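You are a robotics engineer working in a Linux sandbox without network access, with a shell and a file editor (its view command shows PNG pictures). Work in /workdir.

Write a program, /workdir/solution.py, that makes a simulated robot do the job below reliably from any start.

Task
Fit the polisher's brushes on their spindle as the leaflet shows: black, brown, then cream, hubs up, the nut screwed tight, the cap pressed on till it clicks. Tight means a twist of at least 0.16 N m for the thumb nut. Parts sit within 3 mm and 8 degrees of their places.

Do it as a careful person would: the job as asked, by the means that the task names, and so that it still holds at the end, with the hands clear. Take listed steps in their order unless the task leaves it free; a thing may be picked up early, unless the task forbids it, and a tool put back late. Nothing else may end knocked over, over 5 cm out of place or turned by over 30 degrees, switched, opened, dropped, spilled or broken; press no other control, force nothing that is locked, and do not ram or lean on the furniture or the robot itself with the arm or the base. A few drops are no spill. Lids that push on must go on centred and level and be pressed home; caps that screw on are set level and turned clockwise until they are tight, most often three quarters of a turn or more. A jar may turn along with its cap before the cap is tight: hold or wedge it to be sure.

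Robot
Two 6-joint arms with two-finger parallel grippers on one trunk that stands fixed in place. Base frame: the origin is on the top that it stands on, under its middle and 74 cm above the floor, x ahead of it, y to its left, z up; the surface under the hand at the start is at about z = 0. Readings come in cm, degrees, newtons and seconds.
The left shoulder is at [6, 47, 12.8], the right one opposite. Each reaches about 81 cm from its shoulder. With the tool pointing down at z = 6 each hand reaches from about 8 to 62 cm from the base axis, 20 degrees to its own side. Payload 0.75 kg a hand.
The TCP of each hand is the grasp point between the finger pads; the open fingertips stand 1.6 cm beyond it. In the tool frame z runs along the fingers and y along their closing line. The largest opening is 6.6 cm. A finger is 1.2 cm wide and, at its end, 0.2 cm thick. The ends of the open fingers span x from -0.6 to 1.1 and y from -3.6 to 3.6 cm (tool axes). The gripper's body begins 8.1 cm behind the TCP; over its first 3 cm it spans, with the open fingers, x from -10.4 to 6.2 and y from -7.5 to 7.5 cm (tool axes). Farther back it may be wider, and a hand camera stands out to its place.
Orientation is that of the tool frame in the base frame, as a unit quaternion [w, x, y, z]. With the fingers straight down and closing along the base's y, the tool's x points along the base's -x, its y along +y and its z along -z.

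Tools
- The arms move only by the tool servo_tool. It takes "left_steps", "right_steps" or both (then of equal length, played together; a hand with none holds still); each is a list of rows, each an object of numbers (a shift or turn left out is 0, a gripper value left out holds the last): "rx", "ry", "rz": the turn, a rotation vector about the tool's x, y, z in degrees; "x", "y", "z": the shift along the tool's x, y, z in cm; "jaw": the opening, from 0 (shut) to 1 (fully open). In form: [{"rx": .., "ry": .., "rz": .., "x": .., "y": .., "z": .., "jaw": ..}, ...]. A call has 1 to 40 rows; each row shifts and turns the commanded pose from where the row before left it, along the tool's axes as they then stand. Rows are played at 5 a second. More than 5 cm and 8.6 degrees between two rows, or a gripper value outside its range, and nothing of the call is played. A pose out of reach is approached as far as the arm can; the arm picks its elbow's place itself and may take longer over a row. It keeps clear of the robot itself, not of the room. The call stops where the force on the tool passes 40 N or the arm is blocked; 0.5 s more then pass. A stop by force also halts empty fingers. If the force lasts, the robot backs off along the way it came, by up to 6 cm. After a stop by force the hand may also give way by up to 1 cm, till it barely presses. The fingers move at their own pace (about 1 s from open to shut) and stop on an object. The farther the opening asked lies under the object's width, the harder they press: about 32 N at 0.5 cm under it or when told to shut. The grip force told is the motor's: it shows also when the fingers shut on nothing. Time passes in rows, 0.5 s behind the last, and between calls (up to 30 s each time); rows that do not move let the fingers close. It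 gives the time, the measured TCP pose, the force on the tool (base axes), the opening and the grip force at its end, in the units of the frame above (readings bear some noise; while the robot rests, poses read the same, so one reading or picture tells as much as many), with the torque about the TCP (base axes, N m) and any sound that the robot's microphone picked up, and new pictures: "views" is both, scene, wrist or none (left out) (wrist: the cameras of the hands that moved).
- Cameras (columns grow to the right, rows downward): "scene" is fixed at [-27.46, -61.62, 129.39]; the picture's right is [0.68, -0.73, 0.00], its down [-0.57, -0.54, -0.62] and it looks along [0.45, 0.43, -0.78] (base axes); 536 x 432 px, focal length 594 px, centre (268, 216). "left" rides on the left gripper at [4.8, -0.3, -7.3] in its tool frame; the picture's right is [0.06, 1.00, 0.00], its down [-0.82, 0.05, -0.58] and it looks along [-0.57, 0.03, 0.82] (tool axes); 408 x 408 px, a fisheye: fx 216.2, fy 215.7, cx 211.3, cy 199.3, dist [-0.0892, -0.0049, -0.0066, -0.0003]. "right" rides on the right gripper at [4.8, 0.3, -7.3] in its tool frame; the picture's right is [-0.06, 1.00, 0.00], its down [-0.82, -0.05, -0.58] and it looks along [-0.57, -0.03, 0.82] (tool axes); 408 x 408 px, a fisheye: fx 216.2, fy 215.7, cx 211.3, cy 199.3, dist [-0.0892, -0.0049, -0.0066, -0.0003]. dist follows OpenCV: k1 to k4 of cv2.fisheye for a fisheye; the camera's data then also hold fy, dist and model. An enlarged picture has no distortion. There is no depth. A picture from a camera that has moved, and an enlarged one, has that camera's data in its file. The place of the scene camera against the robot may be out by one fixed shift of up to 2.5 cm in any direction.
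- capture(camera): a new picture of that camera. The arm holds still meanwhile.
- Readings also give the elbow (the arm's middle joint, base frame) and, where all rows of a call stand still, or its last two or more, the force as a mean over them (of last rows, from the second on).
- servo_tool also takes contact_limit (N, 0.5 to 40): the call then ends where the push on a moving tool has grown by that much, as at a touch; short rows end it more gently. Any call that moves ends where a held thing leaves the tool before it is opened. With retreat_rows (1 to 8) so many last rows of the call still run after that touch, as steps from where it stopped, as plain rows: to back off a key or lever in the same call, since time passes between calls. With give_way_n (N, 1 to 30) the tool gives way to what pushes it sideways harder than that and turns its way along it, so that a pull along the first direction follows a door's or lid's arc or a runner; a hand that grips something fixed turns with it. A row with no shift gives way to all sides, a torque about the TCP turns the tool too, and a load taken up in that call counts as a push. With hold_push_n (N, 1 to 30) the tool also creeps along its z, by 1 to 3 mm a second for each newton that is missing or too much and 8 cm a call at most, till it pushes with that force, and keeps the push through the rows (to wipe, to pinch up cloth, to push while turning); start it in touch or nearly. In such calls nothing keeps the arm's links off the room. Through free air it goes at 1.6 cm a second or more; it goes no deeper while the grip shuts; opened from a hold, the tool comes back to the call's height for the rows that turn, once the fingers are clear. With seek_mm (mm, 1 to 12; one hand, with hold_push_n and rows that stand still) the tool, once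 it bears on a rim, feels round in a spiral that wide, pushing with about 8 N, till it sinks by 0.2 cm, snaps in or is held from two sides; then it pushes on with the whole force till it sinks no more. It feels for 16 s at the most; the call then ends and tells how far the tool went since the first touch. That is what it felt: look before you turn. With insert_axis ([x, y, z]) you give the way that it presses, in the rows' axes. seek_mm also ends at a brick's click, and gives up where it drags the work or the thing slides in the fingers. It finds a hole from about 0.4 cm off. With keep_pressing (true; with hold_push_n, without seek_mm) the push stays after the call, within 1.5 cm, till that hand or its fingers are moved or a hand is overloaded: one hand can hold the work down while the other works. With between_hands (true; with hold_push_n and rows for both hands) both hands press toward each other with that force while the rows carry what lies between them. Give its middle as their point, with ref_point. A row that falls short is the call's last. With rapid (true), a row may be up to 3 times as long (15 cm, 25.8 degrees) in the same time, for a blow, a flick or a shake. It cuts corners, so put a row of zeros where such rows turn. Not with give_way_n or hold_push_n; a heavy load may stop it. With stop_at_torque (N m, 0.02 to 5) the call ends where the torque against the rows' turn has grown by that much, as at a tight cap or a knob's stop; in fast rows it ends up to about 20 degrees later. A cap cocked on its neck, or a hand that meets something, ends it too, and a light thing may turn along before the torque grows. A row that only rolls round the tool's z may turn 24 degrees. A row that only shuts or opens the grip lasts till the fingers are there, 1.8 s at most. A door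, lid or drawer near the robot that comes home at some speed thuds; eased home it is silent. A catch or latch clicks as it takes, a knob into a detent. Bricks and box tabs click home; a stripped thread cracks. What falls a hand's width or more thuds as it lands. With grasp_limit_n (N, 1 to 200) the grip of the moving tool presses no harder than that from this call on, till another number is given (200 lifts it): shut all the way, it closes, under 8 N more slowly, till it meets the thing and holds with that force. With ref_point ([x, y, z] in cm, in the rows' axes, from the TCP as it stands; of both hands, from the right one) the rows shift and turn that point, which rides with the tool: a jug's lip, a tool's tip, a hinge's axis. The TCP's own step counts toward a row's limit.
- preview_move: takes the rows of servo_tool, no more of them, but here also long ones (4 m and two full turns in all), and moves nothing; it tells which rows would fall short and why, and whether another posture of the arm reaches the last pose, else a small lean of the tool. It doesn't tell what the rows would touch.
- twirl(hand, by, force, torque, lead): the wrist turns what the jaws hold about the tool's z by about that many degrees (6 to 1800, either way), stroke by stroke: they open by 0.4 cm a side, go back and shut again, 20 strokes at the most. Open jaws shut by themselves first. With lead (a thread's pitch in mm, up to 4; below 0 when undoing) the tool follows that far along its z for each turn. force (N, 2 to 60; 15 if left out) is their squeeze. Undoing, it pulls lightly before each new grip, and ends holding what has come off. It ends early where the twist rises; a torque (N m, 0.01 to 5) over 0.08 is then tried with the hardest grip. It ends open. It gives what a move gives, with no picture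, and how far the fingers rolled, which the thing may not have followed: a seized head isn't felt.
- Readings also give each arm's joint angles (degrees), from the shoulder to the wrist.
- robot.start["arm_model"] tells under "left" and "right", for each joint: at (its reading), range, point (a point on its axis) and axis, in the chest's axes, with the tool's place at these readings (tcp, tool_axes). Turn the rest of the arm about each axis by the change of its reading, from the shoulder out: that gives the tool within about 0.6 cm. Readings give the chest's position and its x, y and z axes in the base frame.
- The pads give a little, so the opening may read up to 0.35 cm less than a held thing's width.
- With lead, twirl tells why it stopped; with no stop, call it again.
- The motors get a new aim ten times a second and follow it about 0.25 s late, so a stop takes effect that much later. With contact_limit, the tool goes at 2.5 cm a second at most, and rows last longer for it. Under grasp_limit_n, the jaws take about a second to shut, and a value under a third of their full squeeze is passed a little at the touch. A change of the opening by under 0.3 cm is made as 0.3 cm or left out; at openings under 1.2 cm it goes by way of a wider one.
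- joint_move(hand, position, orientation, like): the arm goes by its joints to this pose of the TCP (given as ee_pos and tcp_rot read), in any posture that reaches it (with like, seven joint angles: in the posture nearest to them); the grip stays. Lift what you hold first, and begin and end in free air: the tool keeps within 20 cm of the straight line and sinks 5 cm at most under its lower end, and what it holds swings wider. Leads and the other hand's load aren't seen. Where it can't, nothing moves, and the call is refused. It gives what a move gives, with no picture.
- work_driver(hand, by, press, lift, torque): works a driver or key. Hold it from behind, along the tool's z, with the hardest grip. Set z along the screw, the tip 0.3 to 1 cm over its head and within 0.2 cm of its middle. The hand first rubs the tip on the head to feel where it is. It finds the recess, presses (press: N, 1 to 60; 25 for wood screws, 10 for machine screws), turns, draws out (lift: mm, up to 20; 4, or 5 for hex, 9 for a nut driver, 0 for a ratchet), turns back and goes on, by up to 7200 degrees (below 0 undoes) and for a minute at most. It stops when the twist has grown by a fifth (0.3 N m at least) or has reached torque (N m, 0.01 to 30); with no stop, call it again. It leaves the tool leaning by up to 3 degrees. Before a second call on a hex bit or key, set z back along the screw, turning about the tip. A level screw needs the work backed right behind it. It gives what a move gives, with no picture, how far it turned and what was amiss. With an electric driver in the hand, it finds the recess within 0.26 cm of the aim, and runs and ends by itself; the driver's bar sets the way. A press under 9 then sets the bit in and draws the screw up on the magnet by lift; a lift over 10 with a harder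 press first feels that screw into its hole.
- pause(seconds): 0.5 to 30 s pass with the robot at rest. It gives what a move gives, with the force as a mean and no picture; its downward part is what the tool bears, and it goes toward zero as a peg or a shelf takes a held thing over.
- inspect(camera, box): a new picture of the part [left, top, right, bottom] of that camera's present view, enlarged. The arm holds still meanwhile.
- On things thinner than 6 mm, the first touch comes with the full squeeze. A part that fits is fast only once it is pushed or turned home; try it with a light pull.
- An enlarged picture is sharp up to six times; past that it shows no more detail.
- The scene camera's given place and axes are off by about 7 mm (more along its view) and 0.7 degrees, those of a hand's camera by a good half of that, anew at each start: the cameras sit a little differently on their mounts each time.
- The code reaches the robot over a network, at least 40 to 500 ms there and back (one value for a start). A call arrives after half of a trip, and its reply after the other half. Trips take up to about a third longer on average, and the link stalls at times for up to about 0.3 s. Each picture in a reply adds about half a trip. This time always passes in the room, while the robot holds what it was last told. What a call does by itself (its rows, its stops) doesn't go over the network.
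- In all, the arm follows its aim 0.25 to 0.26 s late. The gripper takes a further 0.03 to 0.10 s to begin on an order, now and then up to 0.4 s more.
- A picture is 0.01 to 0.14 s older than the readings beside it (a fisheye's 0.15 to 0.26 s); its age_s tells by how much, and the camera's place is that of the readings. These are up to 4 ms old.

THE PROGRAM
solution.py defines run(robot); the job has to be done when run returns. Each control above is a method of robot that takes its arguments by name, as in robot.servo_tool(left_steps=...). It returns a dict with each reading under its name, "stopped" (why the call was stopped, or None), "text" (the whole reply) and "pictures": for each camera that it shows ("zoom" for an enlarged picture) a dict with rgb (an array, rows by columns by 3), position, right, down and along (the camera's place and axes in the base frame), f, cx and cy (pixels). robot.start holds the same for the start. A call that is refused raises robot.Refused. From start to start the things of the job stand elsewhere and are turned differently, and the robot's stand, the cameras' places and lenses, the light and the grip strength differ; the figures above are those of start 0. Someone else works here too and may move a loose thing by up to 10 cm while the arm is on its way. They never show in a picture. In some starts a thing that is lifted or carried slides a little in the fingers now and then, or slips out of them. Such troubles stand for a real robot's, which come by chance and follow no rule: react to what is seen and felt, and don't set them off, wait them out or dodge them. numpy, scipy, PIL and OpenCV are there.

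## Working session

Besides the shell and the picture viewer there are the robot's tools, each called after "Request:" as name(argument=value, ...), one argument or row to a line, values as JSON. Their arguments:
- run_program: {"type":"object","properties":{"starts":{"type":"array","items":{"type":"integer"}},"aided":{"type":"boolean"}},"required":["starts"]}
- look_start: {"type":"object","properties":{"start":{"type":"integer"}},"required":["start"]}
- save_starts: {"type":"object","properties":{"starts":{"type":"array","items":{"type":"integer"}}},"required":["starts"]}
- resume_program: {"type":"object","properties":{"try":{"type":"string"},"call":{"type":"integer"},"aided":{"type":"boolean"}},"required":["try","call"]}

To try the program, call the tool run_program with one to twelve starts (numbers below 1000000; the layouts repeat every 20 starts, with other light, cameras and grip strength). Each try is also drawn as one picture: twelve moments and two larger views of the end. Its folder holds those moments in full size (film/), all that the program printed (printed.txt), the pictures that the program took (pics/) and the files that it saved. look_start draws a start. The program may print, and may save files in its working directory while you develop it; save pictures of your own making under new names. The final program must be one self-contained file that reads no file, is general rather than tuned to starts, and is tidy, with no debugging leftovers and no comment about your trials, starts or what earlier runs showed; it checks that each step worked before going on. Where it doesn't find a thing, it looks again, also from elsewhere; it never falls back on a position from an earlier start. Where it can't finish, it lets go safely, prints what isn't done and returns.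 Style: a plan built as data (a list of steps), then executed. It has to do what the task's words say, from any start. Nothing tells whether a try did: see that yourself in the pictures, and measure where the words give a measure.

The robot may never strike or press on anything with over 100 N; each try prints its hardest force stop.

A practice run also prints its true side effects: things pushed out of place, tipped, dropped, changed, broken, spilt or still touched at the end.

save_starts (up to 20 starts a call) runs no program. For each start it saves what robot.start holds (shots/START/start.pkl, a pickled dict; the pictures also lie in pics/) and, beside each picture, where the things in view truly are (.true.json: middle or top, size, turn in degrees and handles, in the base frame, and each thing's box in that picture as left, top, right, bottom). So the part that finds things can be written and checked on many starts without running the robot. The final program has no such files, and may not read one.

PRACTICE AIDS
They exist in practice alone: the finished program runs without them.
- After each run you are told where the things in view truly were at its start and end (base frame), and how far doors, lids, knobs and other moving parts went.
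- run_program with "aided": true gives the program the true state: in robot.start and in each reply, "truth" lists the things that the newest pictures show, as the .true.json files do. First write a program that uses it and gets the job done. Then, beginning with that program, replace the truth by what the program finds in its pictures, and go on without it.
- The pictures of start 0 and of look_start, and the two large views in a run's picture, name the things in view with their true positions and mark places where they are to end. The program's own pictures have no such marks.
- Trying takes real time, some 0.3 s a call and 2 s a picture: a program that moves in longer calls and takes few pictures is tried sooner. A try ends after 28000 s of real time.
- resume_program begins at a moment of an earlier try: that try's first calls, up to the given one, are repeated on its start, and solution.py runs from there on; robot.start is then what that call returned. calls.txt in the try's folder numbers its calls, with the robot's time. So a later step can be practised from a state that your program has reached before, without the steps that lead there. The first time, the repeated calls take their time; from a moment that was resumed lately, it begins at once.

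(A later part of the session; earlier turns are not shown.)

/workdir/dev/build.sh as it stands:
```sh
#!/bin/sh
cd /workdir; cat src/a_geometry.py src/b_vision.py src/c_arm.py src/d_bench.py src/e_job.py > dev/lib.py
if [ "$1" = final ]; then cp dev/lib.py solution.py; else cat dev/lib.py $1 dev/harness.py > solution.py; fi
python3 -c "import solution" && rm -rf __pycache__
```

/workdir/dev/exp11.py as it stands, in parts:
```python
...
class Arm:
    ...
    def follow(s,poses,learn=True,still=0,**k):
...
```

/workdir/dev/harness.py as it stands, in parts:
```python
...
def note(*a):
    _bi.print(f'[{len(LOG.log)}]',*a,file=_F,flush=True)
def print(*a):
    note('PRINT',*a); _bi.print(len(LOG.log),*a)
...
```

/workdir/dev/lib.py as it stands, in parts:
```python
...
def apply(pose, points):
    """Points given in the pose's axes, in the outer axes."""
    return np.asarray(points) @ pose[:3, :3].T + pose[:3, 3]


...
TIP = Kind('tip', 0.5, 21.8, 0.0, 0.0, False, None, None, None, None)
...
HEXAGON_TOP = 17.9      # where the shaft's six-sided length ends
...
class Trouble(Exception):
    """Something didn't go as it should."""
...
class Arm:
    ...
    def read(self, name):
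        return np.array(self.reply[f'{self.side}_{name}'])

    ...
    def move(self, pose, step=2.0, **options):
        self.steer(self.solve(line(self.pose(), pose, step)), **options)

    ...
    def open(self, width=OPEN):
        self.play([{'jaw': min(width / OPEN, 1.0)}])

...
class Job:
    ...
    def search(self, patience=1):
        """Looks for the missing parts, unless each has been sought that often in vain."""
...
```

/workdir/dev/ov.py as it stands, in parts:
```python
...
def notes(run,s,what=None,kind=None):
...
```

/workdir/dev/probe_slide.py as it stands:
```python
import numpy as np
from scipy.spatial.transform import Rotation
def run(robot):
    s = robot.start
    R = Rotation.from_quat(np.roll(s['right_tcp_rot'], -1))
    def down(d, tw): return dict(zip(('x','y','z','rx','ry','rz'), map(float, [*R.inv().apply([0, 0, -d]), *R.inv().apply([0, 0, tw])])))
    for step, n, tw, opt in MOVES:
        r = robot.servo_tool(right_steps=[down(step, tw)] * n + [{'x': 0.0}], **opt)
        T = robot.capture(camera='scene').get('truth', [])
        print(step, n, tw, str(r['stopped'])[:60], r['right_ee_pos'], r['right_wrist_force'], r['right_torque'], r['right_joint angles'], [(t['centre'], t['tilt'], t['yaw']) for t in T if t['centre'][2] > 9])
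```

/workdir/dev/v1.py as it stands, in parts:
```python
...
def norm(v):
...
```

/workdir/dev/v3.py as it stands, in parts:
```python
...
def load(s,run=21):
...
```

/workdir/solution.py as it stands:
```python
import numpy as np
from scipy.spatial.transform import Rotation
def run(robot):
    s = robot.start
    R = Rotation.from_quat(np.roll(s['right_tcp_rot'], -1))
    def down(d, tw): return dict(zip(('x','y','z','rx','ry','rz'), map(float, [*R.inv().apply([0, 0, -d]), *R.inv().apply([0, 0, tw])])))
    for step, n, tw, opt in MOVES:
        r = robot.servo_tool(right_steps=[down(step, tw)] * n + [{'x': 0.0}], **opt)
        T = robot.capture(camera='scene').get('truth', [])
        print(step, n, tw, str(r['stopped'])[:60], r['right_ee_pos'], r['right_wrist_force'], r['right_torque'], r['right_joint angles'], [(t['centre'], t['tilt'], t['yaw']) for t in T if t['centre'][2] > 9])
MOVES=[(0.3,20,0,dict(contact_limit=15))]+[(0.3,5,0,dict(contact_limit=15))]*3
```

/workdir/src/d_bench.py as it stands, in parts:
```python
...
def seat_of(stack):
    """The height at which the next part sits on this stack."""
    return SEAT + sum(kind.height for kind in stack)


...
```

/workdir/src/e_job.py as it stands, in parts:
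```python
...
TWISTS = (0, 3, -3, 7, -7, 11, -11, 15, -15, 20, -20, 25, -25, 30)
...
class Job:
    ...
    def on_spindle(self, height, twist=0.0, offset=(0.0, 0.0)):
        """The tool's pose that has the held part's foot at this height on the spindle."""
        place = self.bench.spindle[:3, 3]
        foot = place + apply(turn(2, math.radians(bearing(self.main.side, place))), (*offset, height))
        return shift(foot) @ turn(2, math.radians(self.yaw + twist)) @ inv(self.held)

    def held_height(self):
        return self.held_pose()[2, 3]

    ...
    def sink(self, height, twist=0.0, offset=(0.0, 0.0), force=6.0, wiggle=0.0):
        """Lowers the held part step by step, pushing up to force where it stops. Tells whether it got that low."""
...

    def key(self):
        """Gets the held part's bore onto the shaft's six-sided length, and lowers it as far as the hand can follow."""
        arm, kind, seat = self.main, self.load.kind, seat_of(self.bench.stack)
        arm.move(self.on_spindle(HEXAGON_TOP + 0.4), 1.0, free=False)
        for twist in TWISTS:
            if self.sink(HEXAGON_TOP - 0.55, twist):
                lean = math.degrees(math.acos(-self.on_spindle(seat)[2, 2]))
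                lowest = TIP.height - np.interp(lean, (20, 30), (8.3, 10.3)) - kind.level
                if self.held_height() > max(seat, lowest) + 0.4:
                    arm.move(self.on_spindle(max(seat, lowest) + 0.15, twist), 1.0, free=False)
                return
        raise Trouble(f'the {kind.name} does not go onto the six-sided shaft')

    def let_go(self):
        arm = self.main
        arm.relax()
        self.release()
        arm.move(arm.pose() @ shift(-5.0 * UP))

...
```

Request:
resume_program(
  try="040_start310",
  call=211,
  aided=true,
)

```text
start 310: the program ran to its end; ended at 356 s after 24 calls; force stops 1, the hardest at 43 N; side effects: bs brown is still touched; picture: runs/045_start310/film.png
truly, at the start (base frame, cm): brush flange middle [28.0, 6.4, 0.5], turned -177.0 degrees; wheel brush middle [49.3, -1.8, 1.8], turned 114.0 degrees; spacer ring middle [45.3, 10.8, 0.6], turned -92.0 degrees; wheel brush middle [42.4, -25.3, 1.8], turned 163.0 degrees; spacer ring middle [8.1, -25.6, 0.6], turned 7.0 degrees; wheel brush middle [38.6, 31.5, 1.8], turned -71.0 degrees; brush flange middle [47.4, -37.5, 0.5], turned 144.0 degrees; ball bearing middle [22.5, -20.6, 0.5], turned 125.0 degrees; thumb nut middle [15.0, 10.7, 0.7], turned -113.0 degrees; end cap middle [13.6, -23.5, 0.8], turned 110.0 degrees
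truly, at the end (base frame, cm): wheel brush middle [30.8, -9.0, 5.7], turned 151.0 degrees; spacer ring middle [30.8, -9.0, 8.1], turned -150.0 degrees; wheel brush middle [30.8, -9.0, 18.1], turned -152.0 degrees; spacer ring middle [8.1, -25.6, 0.6], turned 7.0 degrees; wheel brush middle [38.6, 31.5, 1.8], turned -71.0 degrees; ball bearing middle [22.5, -20.6, 0.5], turned 125.0 degrees; thumb nut middle [15.0, 10.7, 0.7], turned -113.0 degrees; end cap middle [13.6, -23.5, 0.8], turned 110.0 degrees
0.3 1 0 None [30.75, -9.77, 21.44] [1.3, 0.1, 1.2] [-0.07, 0.05, 0.07] [50.4, -0.7, 0.0, 98.9, 16.6, 54.7, -30.1] [([30.8, -8.9, 18.8], 3, -152.0)]
0.3 1 0 None [30.76, -9.76, 21.22] [-0.6, -1.1, 4.7] [-0.16, 0.1, 0.09] [50.4, -0.6, 0.0, 99.4, 16.7, 54.2, -30.4] [([30.8, -8.9, 18.6], 3, -152.0)]
0.3 1 0 None [30.75, -9.76, 21.17] [-2.2, -3.7, 10.7] [-0.18, 0.11, 0.15] [50.4, -0.7, 0.0, 99.7, 16.9, 53.8, -30.9] [([30.8, -8.9, 18.5], 3, -152.0)]
0.3 1 0 None [30.75, -9.74, 21.13] [-2.2, -5.2, 10.9] [-0.15, 0.1, 0.14] [50.4, -0.9, 0.0, 100.0, 17.0, 53.4, -31.1] [([30.8, -8.9, 18.5], 3, -152.0)]
0.3 1 0 None [30.73, -9.77, 20.99] [-3.2, -5.7, 12.7] [-0.17, 0.08, 0.17] [50.4, -1.0, 0.0, 100.5, 17.1, 52.8, -31.4] [([30.8, -8.9, 18.4], 3, -152.0)]
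0.3 1 0 None [30.73, -9.78, 20.92] [-5.3, -8.8, 15.5] [-0.23, 0.17, 0.23] [50.4, -1.2, 0.0, 100.9, 17.3, 52.2, -31.5] [([30.8, -9.0, 18.3], 3, -152.0)]
0.3 1 0 None [30.73, -9.79, 20.88] [-3.9, -10.3, 17.4] [-0.14, 0.19, 0.2] [50.3, -1.3, 0.0, 101.2, 17.5, 51.8, -31.8] [([30.8, -9.0, 18.3], 3, -152.0)]
0.3 1 0 None [30.72, -9.81, 20.84] [-6.5, -12.3, 21.3] [-0.08, 0.3, 0.28] [50.3, -1.4, 0.0, 101.6, 17.8, 51.3, -32.0] [([30.8, -9.0, 18.2], 2, -152.0)]
0.3 1 0 None [30.72, -9.81, 20.8] [-6.5, -14.3, 23.8] [-0.1, 0.34, 0.34] [50.3, -1.5, 0.0, 101.8, 17.9, 51.0, -32.2] [([30.8, -9.0, 18.2], 2, -152.0)]
0.3 1 0 None [30.71, -9.8, 20.75] [-7.8, -16.1, 27.1] [-0.14, 0.39, 0.36] [50.2, -1.7, 0.0, 102.2, 18.2, 50.5, -32.4] [([30.8, -9.0, 18.2], 2, -152.0)]
0.3 1 0 None [30.71, -9.81, 20.7] [-9.4, -18.1, 30.2] [-0.11, 0.47, 0.37] [50.2, -1.8, 0.0, 102.6, 18.4, 50.0, -32.6] [([30.8, -9.0, 18.1], 2, -152.0)]
0.3 1 0 stopped in row 2 (right hand): the force on the tool passed  [30.72, -9.84, 20.66] [0.6, 0.5, -1.5] [0.05, -0.12, -0.03] [50.1, -1.8, 0.0, 102.8, 18.7, 49.8, -32.9] [([30.8, -9.0, 18.1], 2, -152.0)]
```

```bash
cd /workdir && (cat dev/probe_slide.py; echo "MOVES=[(0.3,20,0,dict(contact_limit=15))]+[(0.3,5,0,dict(contact_limit=15))]*3") > solution.py
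```

```text
(no output)
```

Request:
resume_program(
  try="040_start310",
  call=211,
  aided=true,
)

```text
start 310: the program ran to its end; ended at 348 s after 8 calls; force stops 0; side effects: bs brown is still touched; picture: runs/046_start310/film.png
truly, at the start (base frame, cm): brush flange middle [28.0, 6.4, 0.5], turned -177.0 degrees; wheel brush middle [49.3, -1.8, 1.8], turned 114.0 degrees; spacer ring middle [45.3, 10.8, 0.6], turned -92.0 degrees; wheel brush middle [42.4, -25.3, 1.8], turned 163.0 degrees; spacer ring middle [8.1, -25.6, 0.6], turned 7.0 degrees; wheel brush middle [38.6, 31.5, 1.8], turned -71.0 degrees; brush flange middle [47.4, -37.5, 0.5], turned 144.0 degrees; ball bearing middle [22.5, -20.6, 0.5], turned 125.0 degrees; thumb nut middle [15.0, 10.7, 0.7], turned -113.0 degrees; end cap middle [13.6, -23.5, 0.8], turned 110.0 degrees
truly, at the end (base frame, cm): wheel brush middle [30.8, -9.0, 5.7], turned 151.0 degrees; wheel brush middle [30.8, -9.0, 14.0], turned -152.0 degrees; spacer ring middle [8.1, -25.6, 0.6], turned 7.0 degrees; wheel brush middle [38.6, 31.5, 1.8], turned -71.0 degrees; brush flange middle [47.4, -37.5, 0.5], turned 144.0 degrees; ball bearing middle [22.5, -20.6, 0.5], turned 125.0 degrees; thumb nut middle [15.0, 10.7, 0.7], turned -113.0 degrees; end cap middle [13.6, -23.5, 0.8], turned 110.0 degrees
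0.3 20 0 stopped in row 8 (right hand): the force on the tool changed [30.68, -9.92, 20.69] [0.1, -1.1, -3.9] [0.2, -0.1, 0.0] [50.5, -1.0, 0.0, 100.9, 16.7, 52.6, -30.8] [([30.8, -9.0, 18.1], 0, -152.0)]
0.3 5 0 None [30.73, -9.86, 19.68] [-0.7, -1.4, 1.9] [-0.17, 0.1, 0.06] [50.3, -0.1, 0.0, 101.6, 17.3, 51.9, -31.3] [([30.8, -9.0, 17.0], 0, -152.0)]
0.3 5 0 None [30.72, -9.86, 18.14] [-1.2, -1.4, 2.5] [-0.14, 0.1, 0.06] [50.3, 0.5, 0.0, 103.9, 18.1, 49.1, -32.5] [([30.8, -9.0, 15.5], 0, -152.0)]
0.3 5 0 None [30.73, -9.88, 16.66] [0.0, -0.8, 1.4] [-0.12, 0.09, 0.07] [50.3, 1.2, 0.0, 105.9, 18.9, 46.5, -33.8] [([30.8, -9.0, 14.0], 0, -152.0)]
```

```bash
cd /workdir && cat > solution.py <<'E'
import numpy as np
from scipy.spatial.transform import Rotation
def run(robot):
    s = robot.start
    R = Rotation.from_quat(np.roll(s['right_tcp_rot'], -1))
    def down(d): return dict(zip('xyz', map(float, R.inv().apply([0, 0, -d]))))
    cmd = z = s['right_ee_pos'][2]
    def go(goal, step):
        nonlocal cmd, z
        n = int(np.ceil(abs(goal - cmd) / step))
        r = robot.servo_tool(right_steps=[down((cmd - goal) / n)] * n + [{'x': 0.0}])
        cmd, z = goal, r['right_ee_pos'][2]
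        T = robot.capture(camera='scene').get('truth', [])
        print(round(goal, 2), str(r['stopped'])[:60], r['right_ee_pos'], r['right_wrist_force'], [(t['centre'], t['tilt'], t['yaw']) for t in T if t['centre'][2] > 9])
    for _ in range(9):
        before = z
        go(before - 1.2, 0.6)
        if z > before - 0.7:
            go(z + 0.3, 0.6)
        if z < 15: break
E
```

```text
(no output)
```

Request:
resume_program(
  try="040_start310",
  call=211,
  aided=true,
)

```text
start 310: the program ran to its end; ended at 354 s after 18 calls; force stops 0; side effects: bs brown is still touched; picture: runs/047_start310/film.png
truly, at the start (base frame, cm): brush flange middle [28.0, 6.4, 0.5], turned -177.0 degrees; wheel brush middle [49.3, -1.8, 1.8], turned 114.0 degrees; spacer ring middle [45.3, 10.8, 0.6], turned -92.0 degrees; wheel brush middle [42.4, -25.3, 1.8], turned 163.0 degrees; spacer ring middle [8.1, -25.6, 0.6], turned 7.0 degrees; wheel brush middle [38.6, 31.5, 1.8], turned -71.0 degrees; brush flange middle [47.4, -37.5, 0.5], turned 144.0 degrees; ball bearing middle [22.5, -20.6, 0.5], turned 125.0 degrees; thumb nut middle [15.0, 10.7, 0.7], turned -113.0 degrees; end cap middle [13.6, -23.5, 0.8], turned 110.0 degrees
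truly, at the end (base frame, cm): wheel brush middle [30.8, -9.0, 5.7], turned 151.0 degrees; wheel brush middle [30.8, -9.0, 12.1], turned -152.0 degrees; spacer ring middle [8.1, -25.6, 0.6], turned 7.0 degrees; wheel brush middle [38.6, 31.5, 1.8], turned -71.0 degrees; brush flange middle [47.4, -37.5, 0.5], turned 144.0 degrees; ball bearing middle [22.5, -20.6, 0.5], turned 125.0 degrees; thumb nut middle [15.0, 10.7, 0.7], turned -113.0 degrees; end cap middle [13.6, -23.5, 0.8], turned 110.0 degrees
20.47 None [30.73, -9.78, 21.06] [-1.5, -6.0, 11.2] [([30.8, -8.9, 18.4], 3, -152.0)]
21.36 None [30.74, -9.79, 21.05] [-2.4, -2.8, -0.2] [([30.8, -9.0, 18.4], 2, -152.0)]
19.85 None [30.73, -9.81, 20.81] [-4.1, -6.8, 14.2] [([30.8, -9.0, 18.2], 2, -152.0)]
21.11 None [30.73, -9.82, 20.57] [-1.3, -1.9, -3.5] [([30.8, -9.0, 17.9], 1, -152.0)]
19.37 None [30.73, -9.86, 19.37] [-0.5, -0.3, 1.8] [([30.8, -9.0, 16.7], 1, -152.0)]
18.17 None [30.72, -9.85, 18.23] [-2.2, -0.3, 2.9] [([30.8, -9.0, 15.6], 1, -152.0)]
17.03 None [30.75, -9.88, 17.09] [-1.3, -3.9, 3.2] [([30.8, -9.0, 14.5], 1, -152.0)]
15.89 None [30.76, -9.86, 15.93] [-1.6, -3.9, 2.5] [([30.8, -9.0, 13.3], 1, -152.0)]
14.73 None [30.76, -9.85, 14.77] [-1.0, -3.5, 2.6] [([30.8, -9.0, 12.1], 1, -152.0)]
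```

```bash
cd /workdir && python3 - <<'E'
for run,a,b in [('040_start315',95,640),('039_start307',380,520)]:
    L=[l.split() for l in open(f'/workdir/runs/{run}/calls.txt')]
    prev=0;out=[]
    for l in L:
        n=int(l[0]);t=float(l[1]);k=l[3]
        if a<t<b: out.append(f"{n}{ {'servo_tool':'s','capture':'C','inspect':'I','joint_move':'J','preview_move':'P'}[k]}{t-prev:.1f}" if k!='servo_tool' or t-prev>1.45 else '.')
        prev=t
    print(run,' '.join(out))
E
```

```text
040_start315 48s2.0 49I0.0 50P3.3 51s2.3 52J0.8 . 54s3.4 55C0.1 56I0.2 . . . . . . 63s2.4 64s4.4 65I0.1 66s1.8 . . . . . . . . . . 77I0.1 78s1.8 . . . . 83s2.2 . . . 87I0.0 88P0.2 89s2.4 90J0.8 . 92s5.8 93C0.0 94I0.3 95s1.5 . . . . . 101s2.3 102s5.0 103I0.1 104s1.8 . . . . . . 111I0.0 112s1.9 . . . 116s2.6 . . . 120I0.0 121P0.3 122s2.4 123J0.8 . 125s6.4 126C0.0 127I0.2 128s1.5 . . . . . 134s2.4 135s7.2 136I0.1 137s1.6 . . . . . . . . 146I0.0 147s1.8 . . 150s2.0 . . . 154I0.1 155P0.2 156s2.4 157J0.8 . 159s4.4 160C0.0 161I0.2 162s1.7 . . . . . 168s2.4 169s4.6 170I0.1 171s1.8 . . . . . . . . 180I0.1 181s1.8 . . . . 186s2.6 . . . 190I0.0 191P0.4 192P0.1 193P0.4 194s2.3 195J0.8 . 197s5.6 198C0.1 199I0.2 200s1.5 . . . . . 206s1.5 . 208s2.4 209s5.4 210I0.0 211s1.8 . . . . . 217P0.1 218s2.4 219s2.4 220s2.2 221J0.8 . 223s3.1 224C0.1 225I0.2 226s1.5 . . . 230s1.5 . 232s2.4 233s4.2 234I0.1 235s1.9 . . . . . . 242I0.0 243s1.8 . . . . . . . 251s1.8 . . . 255I0.0 256P0.2 257s2.4 258J0.8 . 260s7.6 261C0.0 262I0.2 263s1.5 . . . . . 269s2.4 270s8.2 271I0.1 272s2.0 . . . . . . . . 281I0.0 282s1.8 . . . 286s1.6 . . . 290I0.0 291P0.3 292s2.4 293J0.7 . 295s4.8 296C0.1 297I0.2 . . . . . . 304s1.5 . 306s2.4 307s4.8 308I0.1 309s1.8 . . . . . . . . 318I0.1 319s1.8 . . . . . . . 327I0.1 328P0.3 329s2.4 330J0.8 . 332s5.4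 333C0.1 334I0.2 335s1.5 . . . 339s1.6 . 341s2.4 342s5.5 343I0.1 344s1.7 . . . . . . . 352I0.0 353s1.5 . . . . . . . . . . . . . . . . 370I0.1 371s2.5 372J0.8 . 374s2.9 375I0.1 376s1.5 . . . . . . . . . . . . . 390s2.3 391J0.8 . 393s3.0 394I0.1 . . . 398s1.6 . . . . . . . . . . 409s2.1 410s1.6 . 412I0.1 413I0.1 414s2.5 . . . 418s1.6 . . . . . . . . . . 429s1.9 . . 432I0.1 433P1.4 434P0.2 435P0.2 436s2.4 437J0.8 . 439s8.6 440C0.1 441I0.2 442s1.5 . . . . . 448s1.6 . 450s2.6 451s6.6 452I0.1 453s1.7 . . . . . 459P0.2 460s2.3 461s3.0 462s2.6 463J0.8 .
039_start307 282s6.7 283C0.0 284I0.2 . . . . . . 291s2.4 292s6.1 293I0.1 294s1.6 . . . . . 300I0.1 301s1.7 . . . 305s1.5 . . . 309s2.4 310J0.8 . 312s3.6 313I0.0 314P0.3 315s2.3 316J0.8 . 318s5.9 319C0.1 320I0.1 321s1.5 . . . 325s1.6 . 327s2.4 328s5.1 329I0.1 330s1.8 . . . . 335I0.0 336s1.8 . . . . . . . . . 346I0.0 347P0.2 348s2.3 349J0.8 . 351s4.6 352C0.0 353I0.2 354s1.5 . . . . . 360s1.5 . 362s2.3 363s4.4 364I0.0 365s1.9 . . . . . . . . . . 376I0.0 377s1.7 . . . . . . . . . . . 389I0.0
```

```bash
cd /workdir && python3 - <<'E'
for run,a,b in [('040_start312',600,1200),('040_start318',1020,1200)]:
    L=[l.split() for l in open(f'/workdir/runs/{run}/calls.txt')]
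    prev=0;out=[]
    for l in L:
        n=int(l[0]);t=float(l[1]);k=l[3]
        if a<t<b: out.append(f"{n}{ {'servo_tool':'s','capture':'C','inspect':'I','joint_move':'J','preview_move':'P'}[k]}{t-prev:.1f}" if k!='servo_tool' or t-prev>1.75 else '.')
        prev=t
    print(run,' '.join(out))
E
cat dev/sum.py; grep -h "settle" runs/03[3-8]_start*/notes.txt | wc -l
```

```text
040_start312 . . . . . 414s2.5 415s4.1 416I0.2 . . . . . . . . . . 427I0.2 . . . . . 433s2.1 . 435I0.2 436s2.6 437J0.9 . 439s3.5 . 441s2.1 . . 444s6.3 . . 447s6.9 . . 450s6.5 . 452s2.0 453s6.5 . . 456s6.5 . 458s2.1 459s6.5 . . 462s6.9 . 464s2.0 465s6.5 . . . . . 471s2.5 472J0.9 . 474s2.9 . . . . . . . . 483s6.5 . . 486s6.5 . . 489s6.5 . 491s1.9 492s6.7 . . 495s6.5 . 497s2.0 498s6.9 . . 501s6.5 . 503s1.9 504s6.9 . . . . 509s6.5 . 511s1.9 512s6.9 . . . . 517s6.3 . 519s1.9 520s7.0 . . 523s6.6 . . 526s6.8 . . 529s6.3 . 531s2.0 532s6.5 . . 535s6.5 . 537s2.1 538s6.8 . . . . . 544s2.5 545J0.9 . 547s3.4 . . . . . . 554s6.5 . . 557s6.5 . . 560s6.5 . . 563s6.9 . . . . . 569s7.3 . . 572s6.9 . . . 576s6.4 . 578s2.1 579s6.7 . . 582s6.9 . 584s2.0 585s6.9 . . 588s6.4 . 590s1.9 591s6.9 . . . 595s4.2 . . . . . . . 603s2.1 604s4.3 . 606I0.1 607P0.4 608s2.5 609J0.9 . 611s5.2 612C0.2 613I0.4 . . . . . 619s2.1 620s1.8 . 622s2.5 623s4.5 624I0.2 . . . . 629I0.2 . . . 633I0.1 634s2.6 635J1.0 636s2.1 637s3.3 638I0.2 . 640s4.1 . . . . . . . . . . . . . 654s2.1 . . 657s2.5 658s6.9 .
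040_start318 685s4.6 . . 688s4.5 . . 691s4.6 . . . . . . 698s2.2 . . . 702s1.8 . 704I0.1 705P0.3 706s2.5 707J0.8 . 709s5.0 710C0.3 711I0.5 . . . . . . . . . 721s2.5 722s4.6 723I0.1 . . . . . . . . . . 734I0.1 . . . 738I0.1 739s2.6 740J0.8 . 742s3.0 743I0.2 . 745s3.0 . . . . . . . . . . . . . . . . . . . 765s2.4 766J0.8 . 768s2.8 769I0.1 . 771s2.9 . . . . . . . . . . . . . . . . 788s2.4 789s7.1 .
import sys,glob,re
for d in sorted(glob.glob(f'runs/{int(sys.argv[1]):03d}_start*'),key=lambda d:int(d.split('start')[1])):
    try: L=open(d+'/notes.txt').read().split('\n')
    except: continue
    ent=[];key=[];push=[];cur=None;tw=''
    for l in L:
        m=re.search(r'pick (\w+)',l)
        if m: cur=m.group(1)
        if ' sink 21.2 ' in l and 'False' in l: ent.append(cur[:3])
        if ' sink 17.35 ' in l and 'False' in l: key.append(cur[:3])
        m=re.search(r'push (\d+)',l)
        if m: 
            if not push or int(m.group(1))<push[-1]: push.append(0)
            push[-1]=int(m.group(1))
    cnt=lambda x:' '.join(f'{k}{x.count(k)}' for k in dict.fromkeys(x))
    i=[k for k,l in enumerate(L) if 'pick cap' in l]
    rl=[l for l in L[:i[-1]] if 'relax' in l][-4:] if i else []
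    print(d.split('_')[1],'| entry',cnt(ent),'| key',cnt(key),'| push',push,'| twist',[l.split()[-1].strip(']') for l in rl],'|',[l for l in L if 'PRINT' in l][-1][:60] if any('PRINT' in l for l in L) else L[-3:])
    for l in L:
        if 'AFTERDROP' in l and '[]' not in l or ' ! ' in l and 'force' in l: print('     ',l[:200])
2178
```

```bash
cd /workdir && cat > solution.py <<'E'
def run(robot):
    s = robot.start
    print({k: v for k, v in s.items() if k.startswith('left')})
    r = robot.capture(camera='left')
    robot.inspect(camera='left', box=[120, 120, 300, 300])
    for t in r.get('truth', []):
        if t['centre'][2] > 18: print(t)
E
grep -n "def opening_for" -A6 src/d_bench.py; grep -n "JOINT_LOW\|JOINT_HIGH" src/a_geometry.py
```

```text
58:def opening_for(kind, held=np.eye(4)):
59-    return min(width_of(kind, held) + (2.0 if by_faces(held) else 1.6), OPEN)
60-
61-
62-def face_point(kind, inward):
63-    """Where, in its own axes, a disc is taken by its faces when the fingers point this way."""
64-    radius, _, thickness = drums(kind)[0]
27:JOINT_LOW = np.radians([-170, -98, 26, -110, 14, -165])
28:JOINT_HIGH = np.radians([170, 66, 160, 110, 121, 165])
```

Request:
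resume_program(
  try="040_start312",
  call=470,
  aided=true,
)

```text
start 312: the program ran to its end; ended at 728 s after 2 calls; force stops 0; side effects: none; picture: runs/048_start312/film.png
truly, at the start (base frame, cm): brush flange middle [48.9, 1.3, 0.5], turned 157.0 degrees; wheel brush middle [58.2, 22.8, 1.8], turned -103.0 degrees; spacer ring middle [28.8, 6.3, 0.6], turned -178.0 degrees; wheel brush middle [50.0, -11.8, 1.8], turned 119.0 degrees; spacer ring middle [9.2, -10.6, 0.6], turned 81.0 degrees; wheel brush middle [54.4, 41.0, 1.8], turned 38.0 degrees; brush flange middle [27.9, -18.5, 0.5], turned -31.0 degrees; ball bearing middle [38.0, 16.0, 0.5], turned -100.0 degrees; thumb nut middle [21.1, 9.6, 0.7], turned -168.0 degrees; end cap middle [30.4, 21.5, 0.8], turned -114.0 degrees
truly, at the end (base frame, cm): wheel brush middle [35.8, 6.0, 5.7], turned -150.0 degrees; wheel brush middle [35.8, 6.0, 10.5], turned 91.0 degrees; wheel brush middle [35.8, 6.0, 15.3], turned -28.0 degrees; brush flange middle [35.8, 6.0, 17.5], turned -30.0 degrees; ball bearing middle [35.8, 6.0, 18.4], turned -63.0 degrees; thumb nut middle [35.8, 6.0, 20.4], turned 125.0 degrees; end cap middle [30.4, 21.5, 0.8], turned -114.0 degrees
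{'left_ee_pos': [35.37, 6.71, 20.8], 'left_tcp_rot': [0.157, -0.02, 0.987, 0.01], 'left_wrist_force': [0.2, -1.1, 1.6], 'left_torque': [0.09, 0.04, 0.05], 'left_gripper_width': 5.01, 'left_gripper_force': 0.1, 'left_joint angles': [60.4, 22.5, 0.0, 64.6, -16.4, 85.3, 62.9], 'left_elbow': [14.39, 32.2, 38.21], "left joints allow a turn about the tool's z of": [230.0, -110.0]}
{'name': 'ball bearing', 'centre': [35.8, 6.0, 18.4], 'size': [3.0, 3.0, 0.9], 'yaw': -63.0, 'tilt': 0, 'foot_top_z': [18.0, 18.9]}
{'name': 'thumb nut', 'centre': [35.8, 6.0, 20.4], 'size': [3.4, 3.4, 1.4], 'yaw': 125.0, 'tilt': 0, 'foot_top_z': [19.7, 21.1]}
```

```bash
cd /workdir && python3 - <<'E'
p='src/e_job.py'; s=open(p).read()
old=s[s.index('    def key(self):'):s.index('    def let_go(self):')]
new='''    def slide(self, height, twist=0.0):
        """Lowers the held part along the shaft, a little at a time. Where it wedges, the push is taken off."""
        for _ in range(16):
            if self.held_height() < height + 0.3:
                return
            lower = max(self.held_height() - 1.2, height)
            self.main.move(self.on_spindle(lower, twist), 0.6, free=False)
            if self.held_height() > lower + 0.5:
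                self.main.move(self.on_spindle(self.held_height() + 0.3, twist), 0.6, free=False)
            elif lower == height:
                return

    def key(self):
        """Gets the held part's bore onto the shaft's six-sided length, and lowers it as far as the hand can follow."""
        kind, seat = self.load.kind, seat_of(self.bench.stack)
        lean = math.degrees(math.acos(-self.on_spindle(seat)[2, 2]))
        lowest = TIP.height - np.interp(lean, (20, 30), (8.3, 10.3)) - kind.level
        self.slide(HEXAGON_TOP + 0.4)
        for twist in TWISTS:
            if self.sink(HEXAGON_TOP - 0.55, twist):
                return self.slide(max(seat, lowest) + 0.15, twist)
        raise Trouble(f'the {kind.name} does not go onto the six-sided shaft')

'''
open(p,'w').write(s.replace(old,new))
E
cat > dev/x_slide.py <<'E'

# ---- dev: log the slide
_slide = Job.slide
def slide(self, height, twist=0.0):
    n0 = len(LOG.log); h0 = self.held_height()
    try: return _slide(self, height, twist)
    finally:
        F = [np.linalg.norm(r[f'{self.main.side}_wrist_force']) for n, k, r in LOG.log[n0:]]
        note('  slide', self.load.kind.name, round(h0, 2), '->', round(self.held_height(), 2), 'goal', round(height, 2), 'calls', len(F), 'maxF', round(max(F or [0]), 1))
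Job.slide = slide
E
sh dev/build.sh dev/x_slide.py && wc -l solution.py
```

```text
1755 solution.py
```

Request:
run_program(
  starts=[307,310,115,315,312,318,304,313],
  aided=true,
)

```text
start 307: the program ran to its end; ended at 1055 s after 753 calls; force stops 0; side effects: none; picture: runs/049_start307/film.png
truly, at the start (base frame, cm): brush flange middle [23.7, 9.6, 0.5], turned -81.0 degrees; wheel brush middle [42.0, 29.0, 1.8], turned -38.0 degrees; spacer ring middle [17.4, 27.3, 0.6], turned -111.0 degrees; wheel brush middle [50.5, 0.5, 1.8], turned 17.0 degrees; spacer ring middle [30.3, -21.4, 0.6], turned -38.0 degrees; wheel brush middle [37.4, 49.6, 1.8], turned -58.0 degrees; brush flange middle [11.1, 1.1, 0.5], turned -78.0 degrees; ball bearing middle [36.2, -16.5, 0.5], turned -47.0 degrees; thumb nut middle [16.5, 18.1, 0.7], turned 41.0 degrees; end cap middle [47.1, 9.8, 0.8], turned 52.0 degrees
truly, at the end (base frame, cm): wheel brush middle [35.8, 11.0, 5.7], turned -89.0 degrees; wheel brush middle [35.8, 11.0, 10.5], turned 30.0 degrees; wheel brush middle [35.8, 11.0, 15.3], turned -148.0 degrees; brush flange middle [35.8, 11.0, 17.5], turned 35.0 degrees; ball bearing middle [35.8, 11.0, 18.4], turned -31.0 degrees; thumb nut middle [35.8, 11.0, 19.7], turned 85.0 degrees; end cap middle [35.8, 11.0, 21.6], turned 127.0 degrees
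749 All steps are done.
cpu 41 calls 753

start 310: the program ran to its end; ended at 1350 s after 757 calls; force stops 1, the hardest at 40 N; side effects: none; picture: runs/049_start310/film.png
truly, at the start (base frame, cm): brush flange middle [28.0, 6.4, 0.5], turned -177.0 degrees; wheel brush middle [49.3, -1.8, 1.8], turned 114.0 degrees; spacer ring middle [45.3, 10.8, 0.6], turned -92.0 degrees; wheel brush middle [42.4, -25.3, 1.8], turned 163.0 degrees; spacer ring middle [8.1, -25.6, 0.6], turned 7.0 degrees; wheel brush middle [38.6, 31.5, 1.8], turned -71.0 degrees; brush flange middle [47.4, -37.5, 0.5], turned 144.0 degrees; ball bearing middle [22.5, -20.6, 0.5], turned 125.0 degrees; thumb nut middle [15.0, 10.7, 0.7], turned -113.0 degrees; end cap middle [13.6, -23.5, 0.8], turned 110.0 degrees
truly, at the end (base frame, cm): wheel brush middle [30.8, -9.0, 5.7], turned 152.0 degrees; wheel brush middle [30.8, -9.0, 10.5], turned -149.0 degrees; spacer ring middle [30.8, -9.0, 8.1], turned -30.0 degrees; wheel brush middle [30.8, -9.0, 15.3], turned -151.0 degrees; brush flange middle [30.8, -9.0, 17.5], turned -152.0 degrees; ball bearing middle [30.8, -9.0, 18.4], turned 138.0 degrees; thumb nut middle [30.8, -9.0, 19.7], turned -155.0 degrees; end cap middle [30.8, -9.0, 21.6], turned 93.0 degrees
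140 Mishap: the spacer is not where it was.
753 All steps are done.
cpu 43 calls 757

start 115: the program ran to its end; ended at 1202 s after 732 calls; force stops 0; side effects: none; picture: runs/049_start115/film.png
truly, at the start (base frame, cm): brush flange middle [17.2, 19.4, 0.5], turned -100.0 degrees; wheel brush middle [33.3, 36.4, 1.8], turned -117.0 degrees; spacer ring middle [20.3, 46.7, 0.6], turned -7.0 degrees; wheel brush middle [0.8, 13.9, 1.8], turned 71.0 degrees; spacer ring middle [30.0, -21.2, 0.6], turned 85.0 degrees; wheel brush middle [30.8, 63.2, 1.8], turned -57.0 degrees; brush flange middle [31.7, -1.4, 0.5], turned 92.0 degrees; ball bearing middle [35.8, 12.3, 0.5], turned -125.0 degrees; thumb nut middle [5.3, -9.1, 0.7], turned 95.0 degrees; end cap middle [37.6, 25.3, 0.8], turned 42.0 degrees
truly, at the end (base frame, cm): wheel brush middle [25.8, 21.0, 5.7], turned -150.0 degrees; wheel brush middle [25.8, 21.0, 10.5], turned 151.0 degrees; spacer ring middle [25.8, 21.0, 12.9], turned 93.0 degrees; wheel brush middle [25.8, 21.0, 15.3], turned -149.0 degrees; brush flange middle [25.8, 21.0, 17.5], turned 91.0 degrees; ball bearing middle [25.8, 21.0, 18.4], turned -42.0 degrees; thumb nut middle [25.8, 21.0, 19.7], turned -138.0 degrees; end cap middle [25.8, 21.0, 21.6], turned 83.0 degrees
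728 All steps are done.
cpu 43 calls 732

start 315: the program ran to its end; ended at 1123 s after 777 calls; force stops 1, the hardest at 42 N; side effects: none; picture: runs/049_start315/film.png
truly, at the start (base frame, cm): brush flange middle [17.2, 19.4, 0.5], turned -100.0 degrees; wheel brush middle [33.3, 36.4, 1.8], turned -117.0 degrees; spacer ring middle [20.3, 46.7, 0.6], turned -7.0 degrees; wheel brush middle [0.8, 13.9, 1.8], turned 71.0 degrees; spacer ring middle [30.0, -21.2, 0.6], turned 85.0 degrees; wheel brush middle [30.8, 63.2, 1.8], turned -57.0 degrees; brush flange middle [31.7, -1.4, 0.5], turned 92.0 degrees; ball bearing middle [35.8, 12.3, 0.5], turned -125.0 degrees; thumb nut middle [5.3, -9.1, 0.7], turned 95.0 degrees; end cap middle [37.6, 25.3, 0.8], turned 42.0 degrees
truly, at the end (base frame, cm): wheel brush middle [25.8, 21.0, 5.7], turned -153.0 degrees; wheel brush middle [25.8, 21.0, 10.5], turned 153.0 degrees; spacer ring middle [25.8, 21.0, 12.9], turned 90.0 degrees; wheel brush middle [25.8, 21.0, 15.3], turned -147.0 degrees; brush flange middle [25.8, 21.0, 17.5], turned 90.0 degrees; ball bearing middle [25.8, 21.0, 18.4], turned -41.0 degrees; thumb nut middle [25.8, 21.0, 19.7], turned -146.0 degrees; end cap middle [25.8, 21.0, 21.6], turned 77.0 degrees
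146 Mishap: the spacer is not in the fingers.
773 All steps are done.
cpu 45 calls 777

start 312: the program ran to its end; ended at 1297 s after 760 calls; force stops 0; side effects: none; picture: runs/049_start312/film.png
truly, at the start (base frame, cm): brush flange middle [48.9, 1.3, 0.5], turned 157.0 degrees; wheel brush middle [58.2, 22.8, 1.8], turned -103.0 degrees; spacer ring middle [28.8, 6.3, 0.6], turned -178.0 degrees; wheel brush middle [50.0, -11.8, 1.8], turned 119.0 degrees; spacer ring middle [9.2, -10.6, 0.6], turned 81.0 degrees; wheel brush middle [54.4, 41.0, 1.8], turned 38.0 degrees; brush flange middle [27.9, -18.5, 0.5], turned -31.0 degrees; ball bearing middle [38.0, 16.0, 0.5], turned -100.0 degrees; thumb nut middle [21.1, 9.6, 0.7], turned -168.0 degrees; end cap middle [30.4, 21.5, 0.8], turned -114.0 degrees
truly, at the end (base frame, cm): wheel brush middle [35.8, 6.0, 5.7], turned -151.0 degrees; spacer ring middle [35.8, 6.0, 8.1], turned 151.0 degrees; wheel brush middle [35.8, 6.0, 10.5], turned 92.0 degrees; spacer ring middle [35.8, 6.0, 12.9], turned 149.0 degrees; wheel brush middle [35.8, 6.0, 15.3], turned -30.0 degrees; brush flange middle [35.8, 6.0, 17.5], turned -30.0 degrees; ball bearing middle [35.8, 6.0, 18.4], turned -69.0 degrees; thumb nut middle [35.8, 6.0, 19.7], turned -154.0 degrees; end cap middle [35.8, 6.0, 21.6], turned -105.0 degrees
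493 Mishap: stopped in row 4 (left hand): the held thing left the tool; the commanded pose is now the measured one.
688 Mishap: the fingers did not get round the nut.
756 All steps are done.
cpu 42 calls 760

start 318: the program ran to its end; ended at 1147 s after 745 calls; force stops 0; side effects: none; picture: runs/049_start318/film.png
truly, at the start (base frame, cm): brush flange middle [13.4, 4.9, 0.5], turned -68.0 degrees; wheel brush middle [45.9, 7.4, 1.8], turned 24.0 degrees; spacer ring middle [17.3, 12.8, 0.6], turned 73.0 degrees; wheel brush middle [58.4, -6.5, 1.8], turned 4.0 degrees; spacer ring middle [37.8, -11.5, 0.6], turned 164.0 degrees; wheel brush middle [61.8, 13.7, 1.8], turned 30.0 degrees; brush flange middle [29.8, -19.8, 0.5], turned 92.0 degrees; ball bearing middle [34.2, 9.3, 0.5], turned 7.0 degrees; thumb nut middle [26.0, 23.6, 0.7], turned 66.0 degrees; end cap middle [27.3, 4.1, 0.8], turned 120.0 degrees; leaflet middle [61.6, -36.2, 13.3], turned -100.0 degrees
truly, at the end (base frame, cm): brush flange middle [35.8, 1.0, 17.5], turned -30.0 degrees; wheel brush middle [35.8, 1.0, 5.7], turned 26.0 degrees; spacer ring middle [35.8, 1.0, 12.9], turned 90.0 degrees; wheel brush middle [35.8, 1.0, 10.5], turned -28.0 degrees; spacer ring middle [35.8, 1.0, 8.1], turned 152.0 degrees; wheel brush middle [35.8, 1.0, 15.3], turned 28.0 degrees; ball bearing middle [35.8, 1.0, 18.4], turned 48.0 degrees; thumb nut middle [35.8, 1.0, 19.7], turned 80.0 degrees; end cap middle [35.8, 1.0, 21.6], turned 141.0 degrees; leaflet middle [61.6, -36.2, 13.3], turned -100.0 degrees
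58 Mishap: the spacer is not where it was.
741 All steps are done.
cpu 47 calls 745

start 304: the program ran to its end; ended at 1224 s after 720 calls; force stops 0; side effects: none; picture: runs/049_start304/film.png
truly, at the start (base frame, cm): brush flange middle [20.3, 7.3, 0.5], turned -36.0 degrees; wheel brush middle [50.8, 25.4, 1.8], turned 107.0 degrees; spacer ring middle [39.0, 28.6, 0.6], turned 103.0 degrees; wheel brush middle [41.4, -7.3, 1.8], turned 119.0 degrees; spacer ring middle [29.7, 3.0, 0.6], turned 134.0 degrees; wheel brush middle [49.2, 47.5, 1.8], turned 73.0 degrees; brush flange middle [38.8, -20.5, 0.5], turned 117.0 degrees; ball bearing middle [12.6, 24.4, 0.5], turned -163.0 degrees; thumb nut middle [47.7, 9.2, 0.7], turned 49.0 degrees; end cap middle [33.8, 26.2, 0.8], turned 35.0 degrees
truly, at the end (base frame, cm): wheel brush middle [30.8, 16.0, 5.7], turned 91.0 degrees; spacer ring middle [30.8, 16.0, 12.9], turned 90.0 degrees; wheel brush middle [30.8, 16.0, 10.5], turned 95.0 degrees; spacer ring middle [30.8, 16.0, 8.1], turned 88.0 degrees; wheel brush middle [30.8, 16.0, 15.3], turned 30.0 degrees; brush flange middle [30.8, 16.0, 17.5], turned -151.0 degrees; ball bearing middle [30.8, 16.0, 18.4], turned -156.0 degrees; thumb nut middle [30.8, 16.0, 19.7], turned 78.0 degrees; end cap middle [30.8, 16.0, 21.6], turned 69.0 degrees
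716 All steps are done.
cpu 61 calls 720

start 313: the program ran to its end; ended at 1166 s after 798 calls; force stops 0; side effects: none; picture: runs/049_start313/film.png
truly, at the start (base frame, cm): brush flange middle [42.6, -0.2, 0.5], turned -53.0 degrees; wheel brush middle [43.2, 16.4, 1.8], turned -74.0 degrees; spacer ring middle [30.3, 37.1, 0.6], turned -7.0 degrees; wheel brush middle [36.0, -27.8, 1.8], turned -83.0 degrees; spacer ring middle [22.2, -5.1, 0.6], turned 3.0 degrees; wheel brush middle [47.9, 36.6, 1.8], turned -21.0 degrees; brush flange middle [29.6, -9.8, 0.5], turned -53.0 degrees; ball bearing middle [14.9, -12.1, 0.5], turned -126.0 degrees; thumb nut middle [7.7, -5.1, 0.7], turned -103.0 degrees; end cap middle [28.3, -2.2, 0.8], turned 177.0 degrees; leaflet middle [63.8, -29.9, 13.3], turned -83.0 degrees
truly, at the end (base frame, cm): wheel brush middle [30.8, 6.0, 5.7], turned -91.0 degrees; wheel brush middle [30.8, 6.0, 10.5], turned 28.0 degrees; wheel brush middle [30.8, 6.0, 15.3], turned -90.0 degrees; brush flange middle [30.8, 6.0, 17.5], turned -90.0 degrees; ball bearing middle [30.8, 6.0, 18.4], turned -83.0 degrees; thumb nut middle [30.8, 6.0, 19.7], turned -17.0 degrees; end cap middle [30.8, 6.0, 21.6], turned -166.0 degrees
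87 Mishap: the flange is not in the fingers.
794 All steps are done.
cpu 46 calls 798
```

```bash
cd /workdir && python3 dev/sum.py 49 && python3 - <<'E'
import glob,re
for d in sorted(glob.glob('runs/049_start*')):
    o=[]
    for l in open(d+'/notes.txt'):
        m=re.search(r'slide (.+?) ([\d.]+) -> ([\d.]+) goal ([\d.]+) calls (\d+) maxF ([\d.]+)',l)
        if m: o.append(f"{m[1][:3]}:{float(m[3])-float(m[4]):+.1f}/{m[5]}/{float(m[6]):.0f}")
    print(d[-3:],' '.join(o))
E
```

```text
start115 | entry  | key bro1 spa1 | push [12, 32, 20] | twist ['0.07', '0.03', '0.07', '0.46'] | [728] PRINT All steps are done.
start304 | entry  | key bro1 | push [32, 12] | twist ['0.06', '0.05', '0.18', '0.36'] | [716] PRINT All steps are done.
start307 | entry  | key spa2 fla6 | push [32, 20] | twist ['0.05', '0.09', '-0.32', '0.45'] | [749] PRINT All steps are done.
start310 | entry  | key spa1 | push [32, 24, 28] | twist ['0.06', '0.06', '0.15', '0.44'] | [753] PRINT All steps are done.
      [512]    ! servo_tool stopped in row 2 (right hand): the force on the tool passed its limit at 40 N (the readings are from after the stop); the commanded pose is now the measured one None 
start312 | entry  | key spa4 | push [32, 16] | twist ['0.09', '', '-0.18', '0.47'] | [756] PRINT All steps are done.
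start313 | entry  | key spa1 | push [12, 32, 20] | twist ['0.06', '0.29', '0.31', '0.59'] | [794] PRINT All steps are done.
start315 | entry  | key bro1 spa2 | push [28, 16] | twist ['0.07', '0.09', '', '0.66'] | [773] PRINT All steps are done.
      [515]    ! servo_tool stopped in row 2 (left hand): the force on the tool passed its limit at 42 N (the readings are from after the stop); the commanded pose is now the measured one None 
start318 | entry  | key  | push [32, 24] | twist ['0.09', '0.06', '', '0.46'] | [741] PRINT All steps are done.
115 fla:+0.0/2/2 fla:+0.2/6/5 bla:+0.2/2/2 bla:+0.1/8/3 spa:+0.1/3/2 spa:+0.1/6/4 bro:+0.1/3/3 bro:+0.0/9/13 spa:+0.1/2/2 spa:-0.0/4/3 cre:+0.1/2/3 cre:+0.0/3/11 fla:+0.1/2/2 fla:+0.0/0/0
304 fla:+0.3/2/1 fla:+0.2/6/6 bla:+0.2/2/2 bla:+0.2/9/4 spa:-0.1/2/3 spa:+0.2/6/4 bro:+0.0/3/4 bro:+0.3/12/18 spa:+0.1/3/2 spa:+0.1/5/3 cre:+0.2/2/3 cre:-0.1/5/11 fla:+0.2/3/2 fla:-0.1/0/0
307 fla:+0.1/3/3 fla:+0.1/6/8 bla:+0.1/3/2 bla:+0.1/8/3 spa:+0.3/3/6 spa:-0.0/4/4 bro:+0.1/3/5 bro:+0.2/10/9 spa:+0.0/2/2 spa:+0.1/4/3 cre:+0.1/2/5 cre:+0.1/4/12 fla:+0.2/3/4 fla:+0.1/0/0
310 fla:+0.1/3/3 fla:+0.0/7/10 bla:+0.0/2/5 bla:+0.3/7/2 spa:+0.1/2/5 spa:-0.1/4/3 bro:+0.0/3/2 bro:-0.0/7/5 spa:+0.1/3/2 spa:+0.1/5/7 cre:+0.1/3/5 cre:+0.0/12/17 fla:+0.1/3/5 fla:+0.1/0/0
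312 fla:+0.3/3/2 fla:+0.3/7/3 bla:-0.0/3/6 bla:+0.3/9/4 spa:+0.2/3/6 spa:+0.5/17/11 bro:-0.1/2/6 bro:+0.3/7/3 spa:+0.1/3/5 spa:+0.3/6/4 cre:+0.3/2/6 cre:-0.1/3/6 fla:-0.0/2/2 fla:+0.0/0/0
313 fla:+0.3/2/6 fla:+0.2/7/3 bla:+0.2/2/6 bla:+0.2/8/3 spa:+0.2/2/3 spa:+0.2/5/3 bro:+0.1/2/2 bro:+0.1/10/12 spa:+0.1/3/4 spa:+0.2/5/4 cre:+0.2/3/7 cre:+0.2/3/6 fla:+0.1/3/3 fla:-0.1/0/0
315 fla:+0.1/3/2 fla:+0.1/6/5 bla:-0.1/2/3 bla:-0.1/7/3 spa:+0.2/2/3 spa:+0.1/6/3 bro:+0.0/3/3 bro:+0.2/9/17 spa:+0.0/3/3 spa:+0.2/4/5 cre:-0.1/3/5 cre:+0.0/5/17 fla:+0.2/2/2 fla:+0.0/0/0
318 fla:+0.1/2/3 fla:+0.3/6/3 bla:+0.3/2/8 bla:+0.0/10/14 spa:+0.1/3/2 spa:+0.1/6/4 bro:+0.3/2/7 bro:-0.1/7/4 spa:+0.1/2/6 spa:-0.1/4/3 cre:+0.2/2/8 cre:+0.0/3/4 fla:-0.1/2/2 fla:-0.1/0/0
```

```bash
cd /workdir && grep -n -B14 -A4 "did not get round" runs/049_start312/notes.txt | cut -c1-170; grep -h -B3 " ! .*force" runs/049_start*/notes.txt | cut -c1-170
```

```text
206-[648]     settle 0.12
207-[650]     relax [35.91  5.96 20.05] swing -55 [-5.7  2.5 -0.1] [-0.08  0.    0.08]
208-[654]     settle 0.05
209-[656]     relax [35.95  6.06 20.02] swing -55 [-3.9  4.5 -0.1] [0.03 0.04 0.08]
210-[660]     settle 0.04
211-[662]     relax [35.91  5.97 19.93] swing -55 [-4.3  4.7 -2.2] [-0.06  0.01  0.05]
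212-[666]     settle 0.07
213-[668]     relax [35.9   6.   19.99] swing -56 [-3.5  0.7 -1.6] [-0.18 -0.14  0.09]
214-[672]     settle 0.04
215-[674]     relax [35.93  6.01 19.94] swing -55 [-3.   1.  -0.8] [0.04 0.09 0.1 ]
216-[678]     settle 0.06
217-[680]    ! servo_tool stopped in row 29 (left hand): the torque grew by the amount asked; the commanded pose is now the measured one None 
218-[680]     relax [35.94  6.03 19.94] swing -55 [ 2.9 -1.1  5.9] [ 0.1   0.19 -0.18]
219-[688]     settle 0.57
220:[688] PRINT Mishap: the fingers did not get round the nut.
221-[696]     settle 0.13
222-[698]    ! servo_tool stopped in row 4 (left hand): the torque grew by the amount asked; the commanded pose is now the measured one None 
223-[703]     relax [36.01  6.04 20.05] swing 31 [ 4.8 -8.4  0.6] [0.19 0.06 0.47]
224-[708]   height thumb nut 19.0 -> 19.0 q 0.61 ([35.8, 6.0, 19.7], -154.0, 0)
[509]     push 16 [30.86 -9.09 18.87] [ 3.3  6.6 14.5]
[510]     push 20 [30.85 -9.09 18.87] [-1.9 -1.2 20.5]
[511]     push 24 [30.85 -9.09 18.86] [-2.9 -1.4 27.6]
[512]    ! servo_tool stopped in row 2 (right hand): the force on the tool passed its limit at 40 N (the readings are from after the stop); the commanded pose is now the 
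--
[512]     push 24 [25.37 21.08 19.19] [ 3.9 -5.  22.2]
[513]     push 28 [25.36 21.12 18.83] [ 0.7 -0.4 27.5]
[514]     push 28 [25.36 21.12 18.82] [-3.5  5.1 38.3]
[515]    ! servo_tool stopped in row 2 (left hand): the force on the tool passed its limit at 42 N (the readings are from after the stop); the commanded pose is now the m
```

```bash
cd /workdir && sh dev/build.sh final && mkdir -p bak/src10 && cp src/*.py bak/src10/ && cp solution.py bak/final_050.py && md5sum solution.py && wc -l solution.py && awk 'length>120' solution.py | wc -l; grep -n -i "truth\|pickle\|open(['\"]\|note(" solution.py; diff bak/final_039.py solution.py
```

```text
2f34a79699b0101a6f122e0b11aa062b  solution.py
1667 solution.py
0
1420a1421,1432
>     def slide(self, height, twist=0.0):
>         """Lowers the held part along the shaft, a little at a time. Where it wedges, the push is taken off."""
>         for _ in range(16):
>             if self.held_height() < height + 0.3:
>                 return
>             lower = max(self.held_height() - 1.2, height)
>             self.main.move(self.on_spindle(lower, twist), 0.6, free=False)
>             if self.held_height() > lower + 0.5:
>                 self.main.move(self.on_spindle(self.held_height() + 0.3, twist), 0.6, free=False)
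>             elif lower == height:
>                 return
> 
1423,1424c1435,1438
<         arm, kind, seat = self.main, self.load.kind, seat_of(self.bench.stack)
<         arm.move(self.on_spindle(HEXAGON_TOP + 0.4), 1.0, free=False)
---
>         kind, seat = self.load.kind, seat_of(self.bench.stack)
>         lean = math.degrees(math.acos(-self.on_spindle(seat)[2, 2]))
>         lowest = TIP.height - np.interp(lean, (20, 30), (8.3, 10.3)) - kind.level
>         self.slide(HEXAGON_TOP + 0.4)
1427,1431c1441
<                 lean = math.degrees(math.acos(-self.on_spindle(seat)[2, 2]))
<                 lowest = TIP.height - np.interp(lean, (20, 30), (8.3, 10.3)) - kind.level
<                 if self.held_height() > max(seat, lowest) + 0.4:
<                     arm.move(self.on_spindle(max(seat, lowest) + 0.15, twist), 1.0, free=False)
<                 return
---
>                 return self.slide(max(seat, lowest) + 0.15, twist)
```

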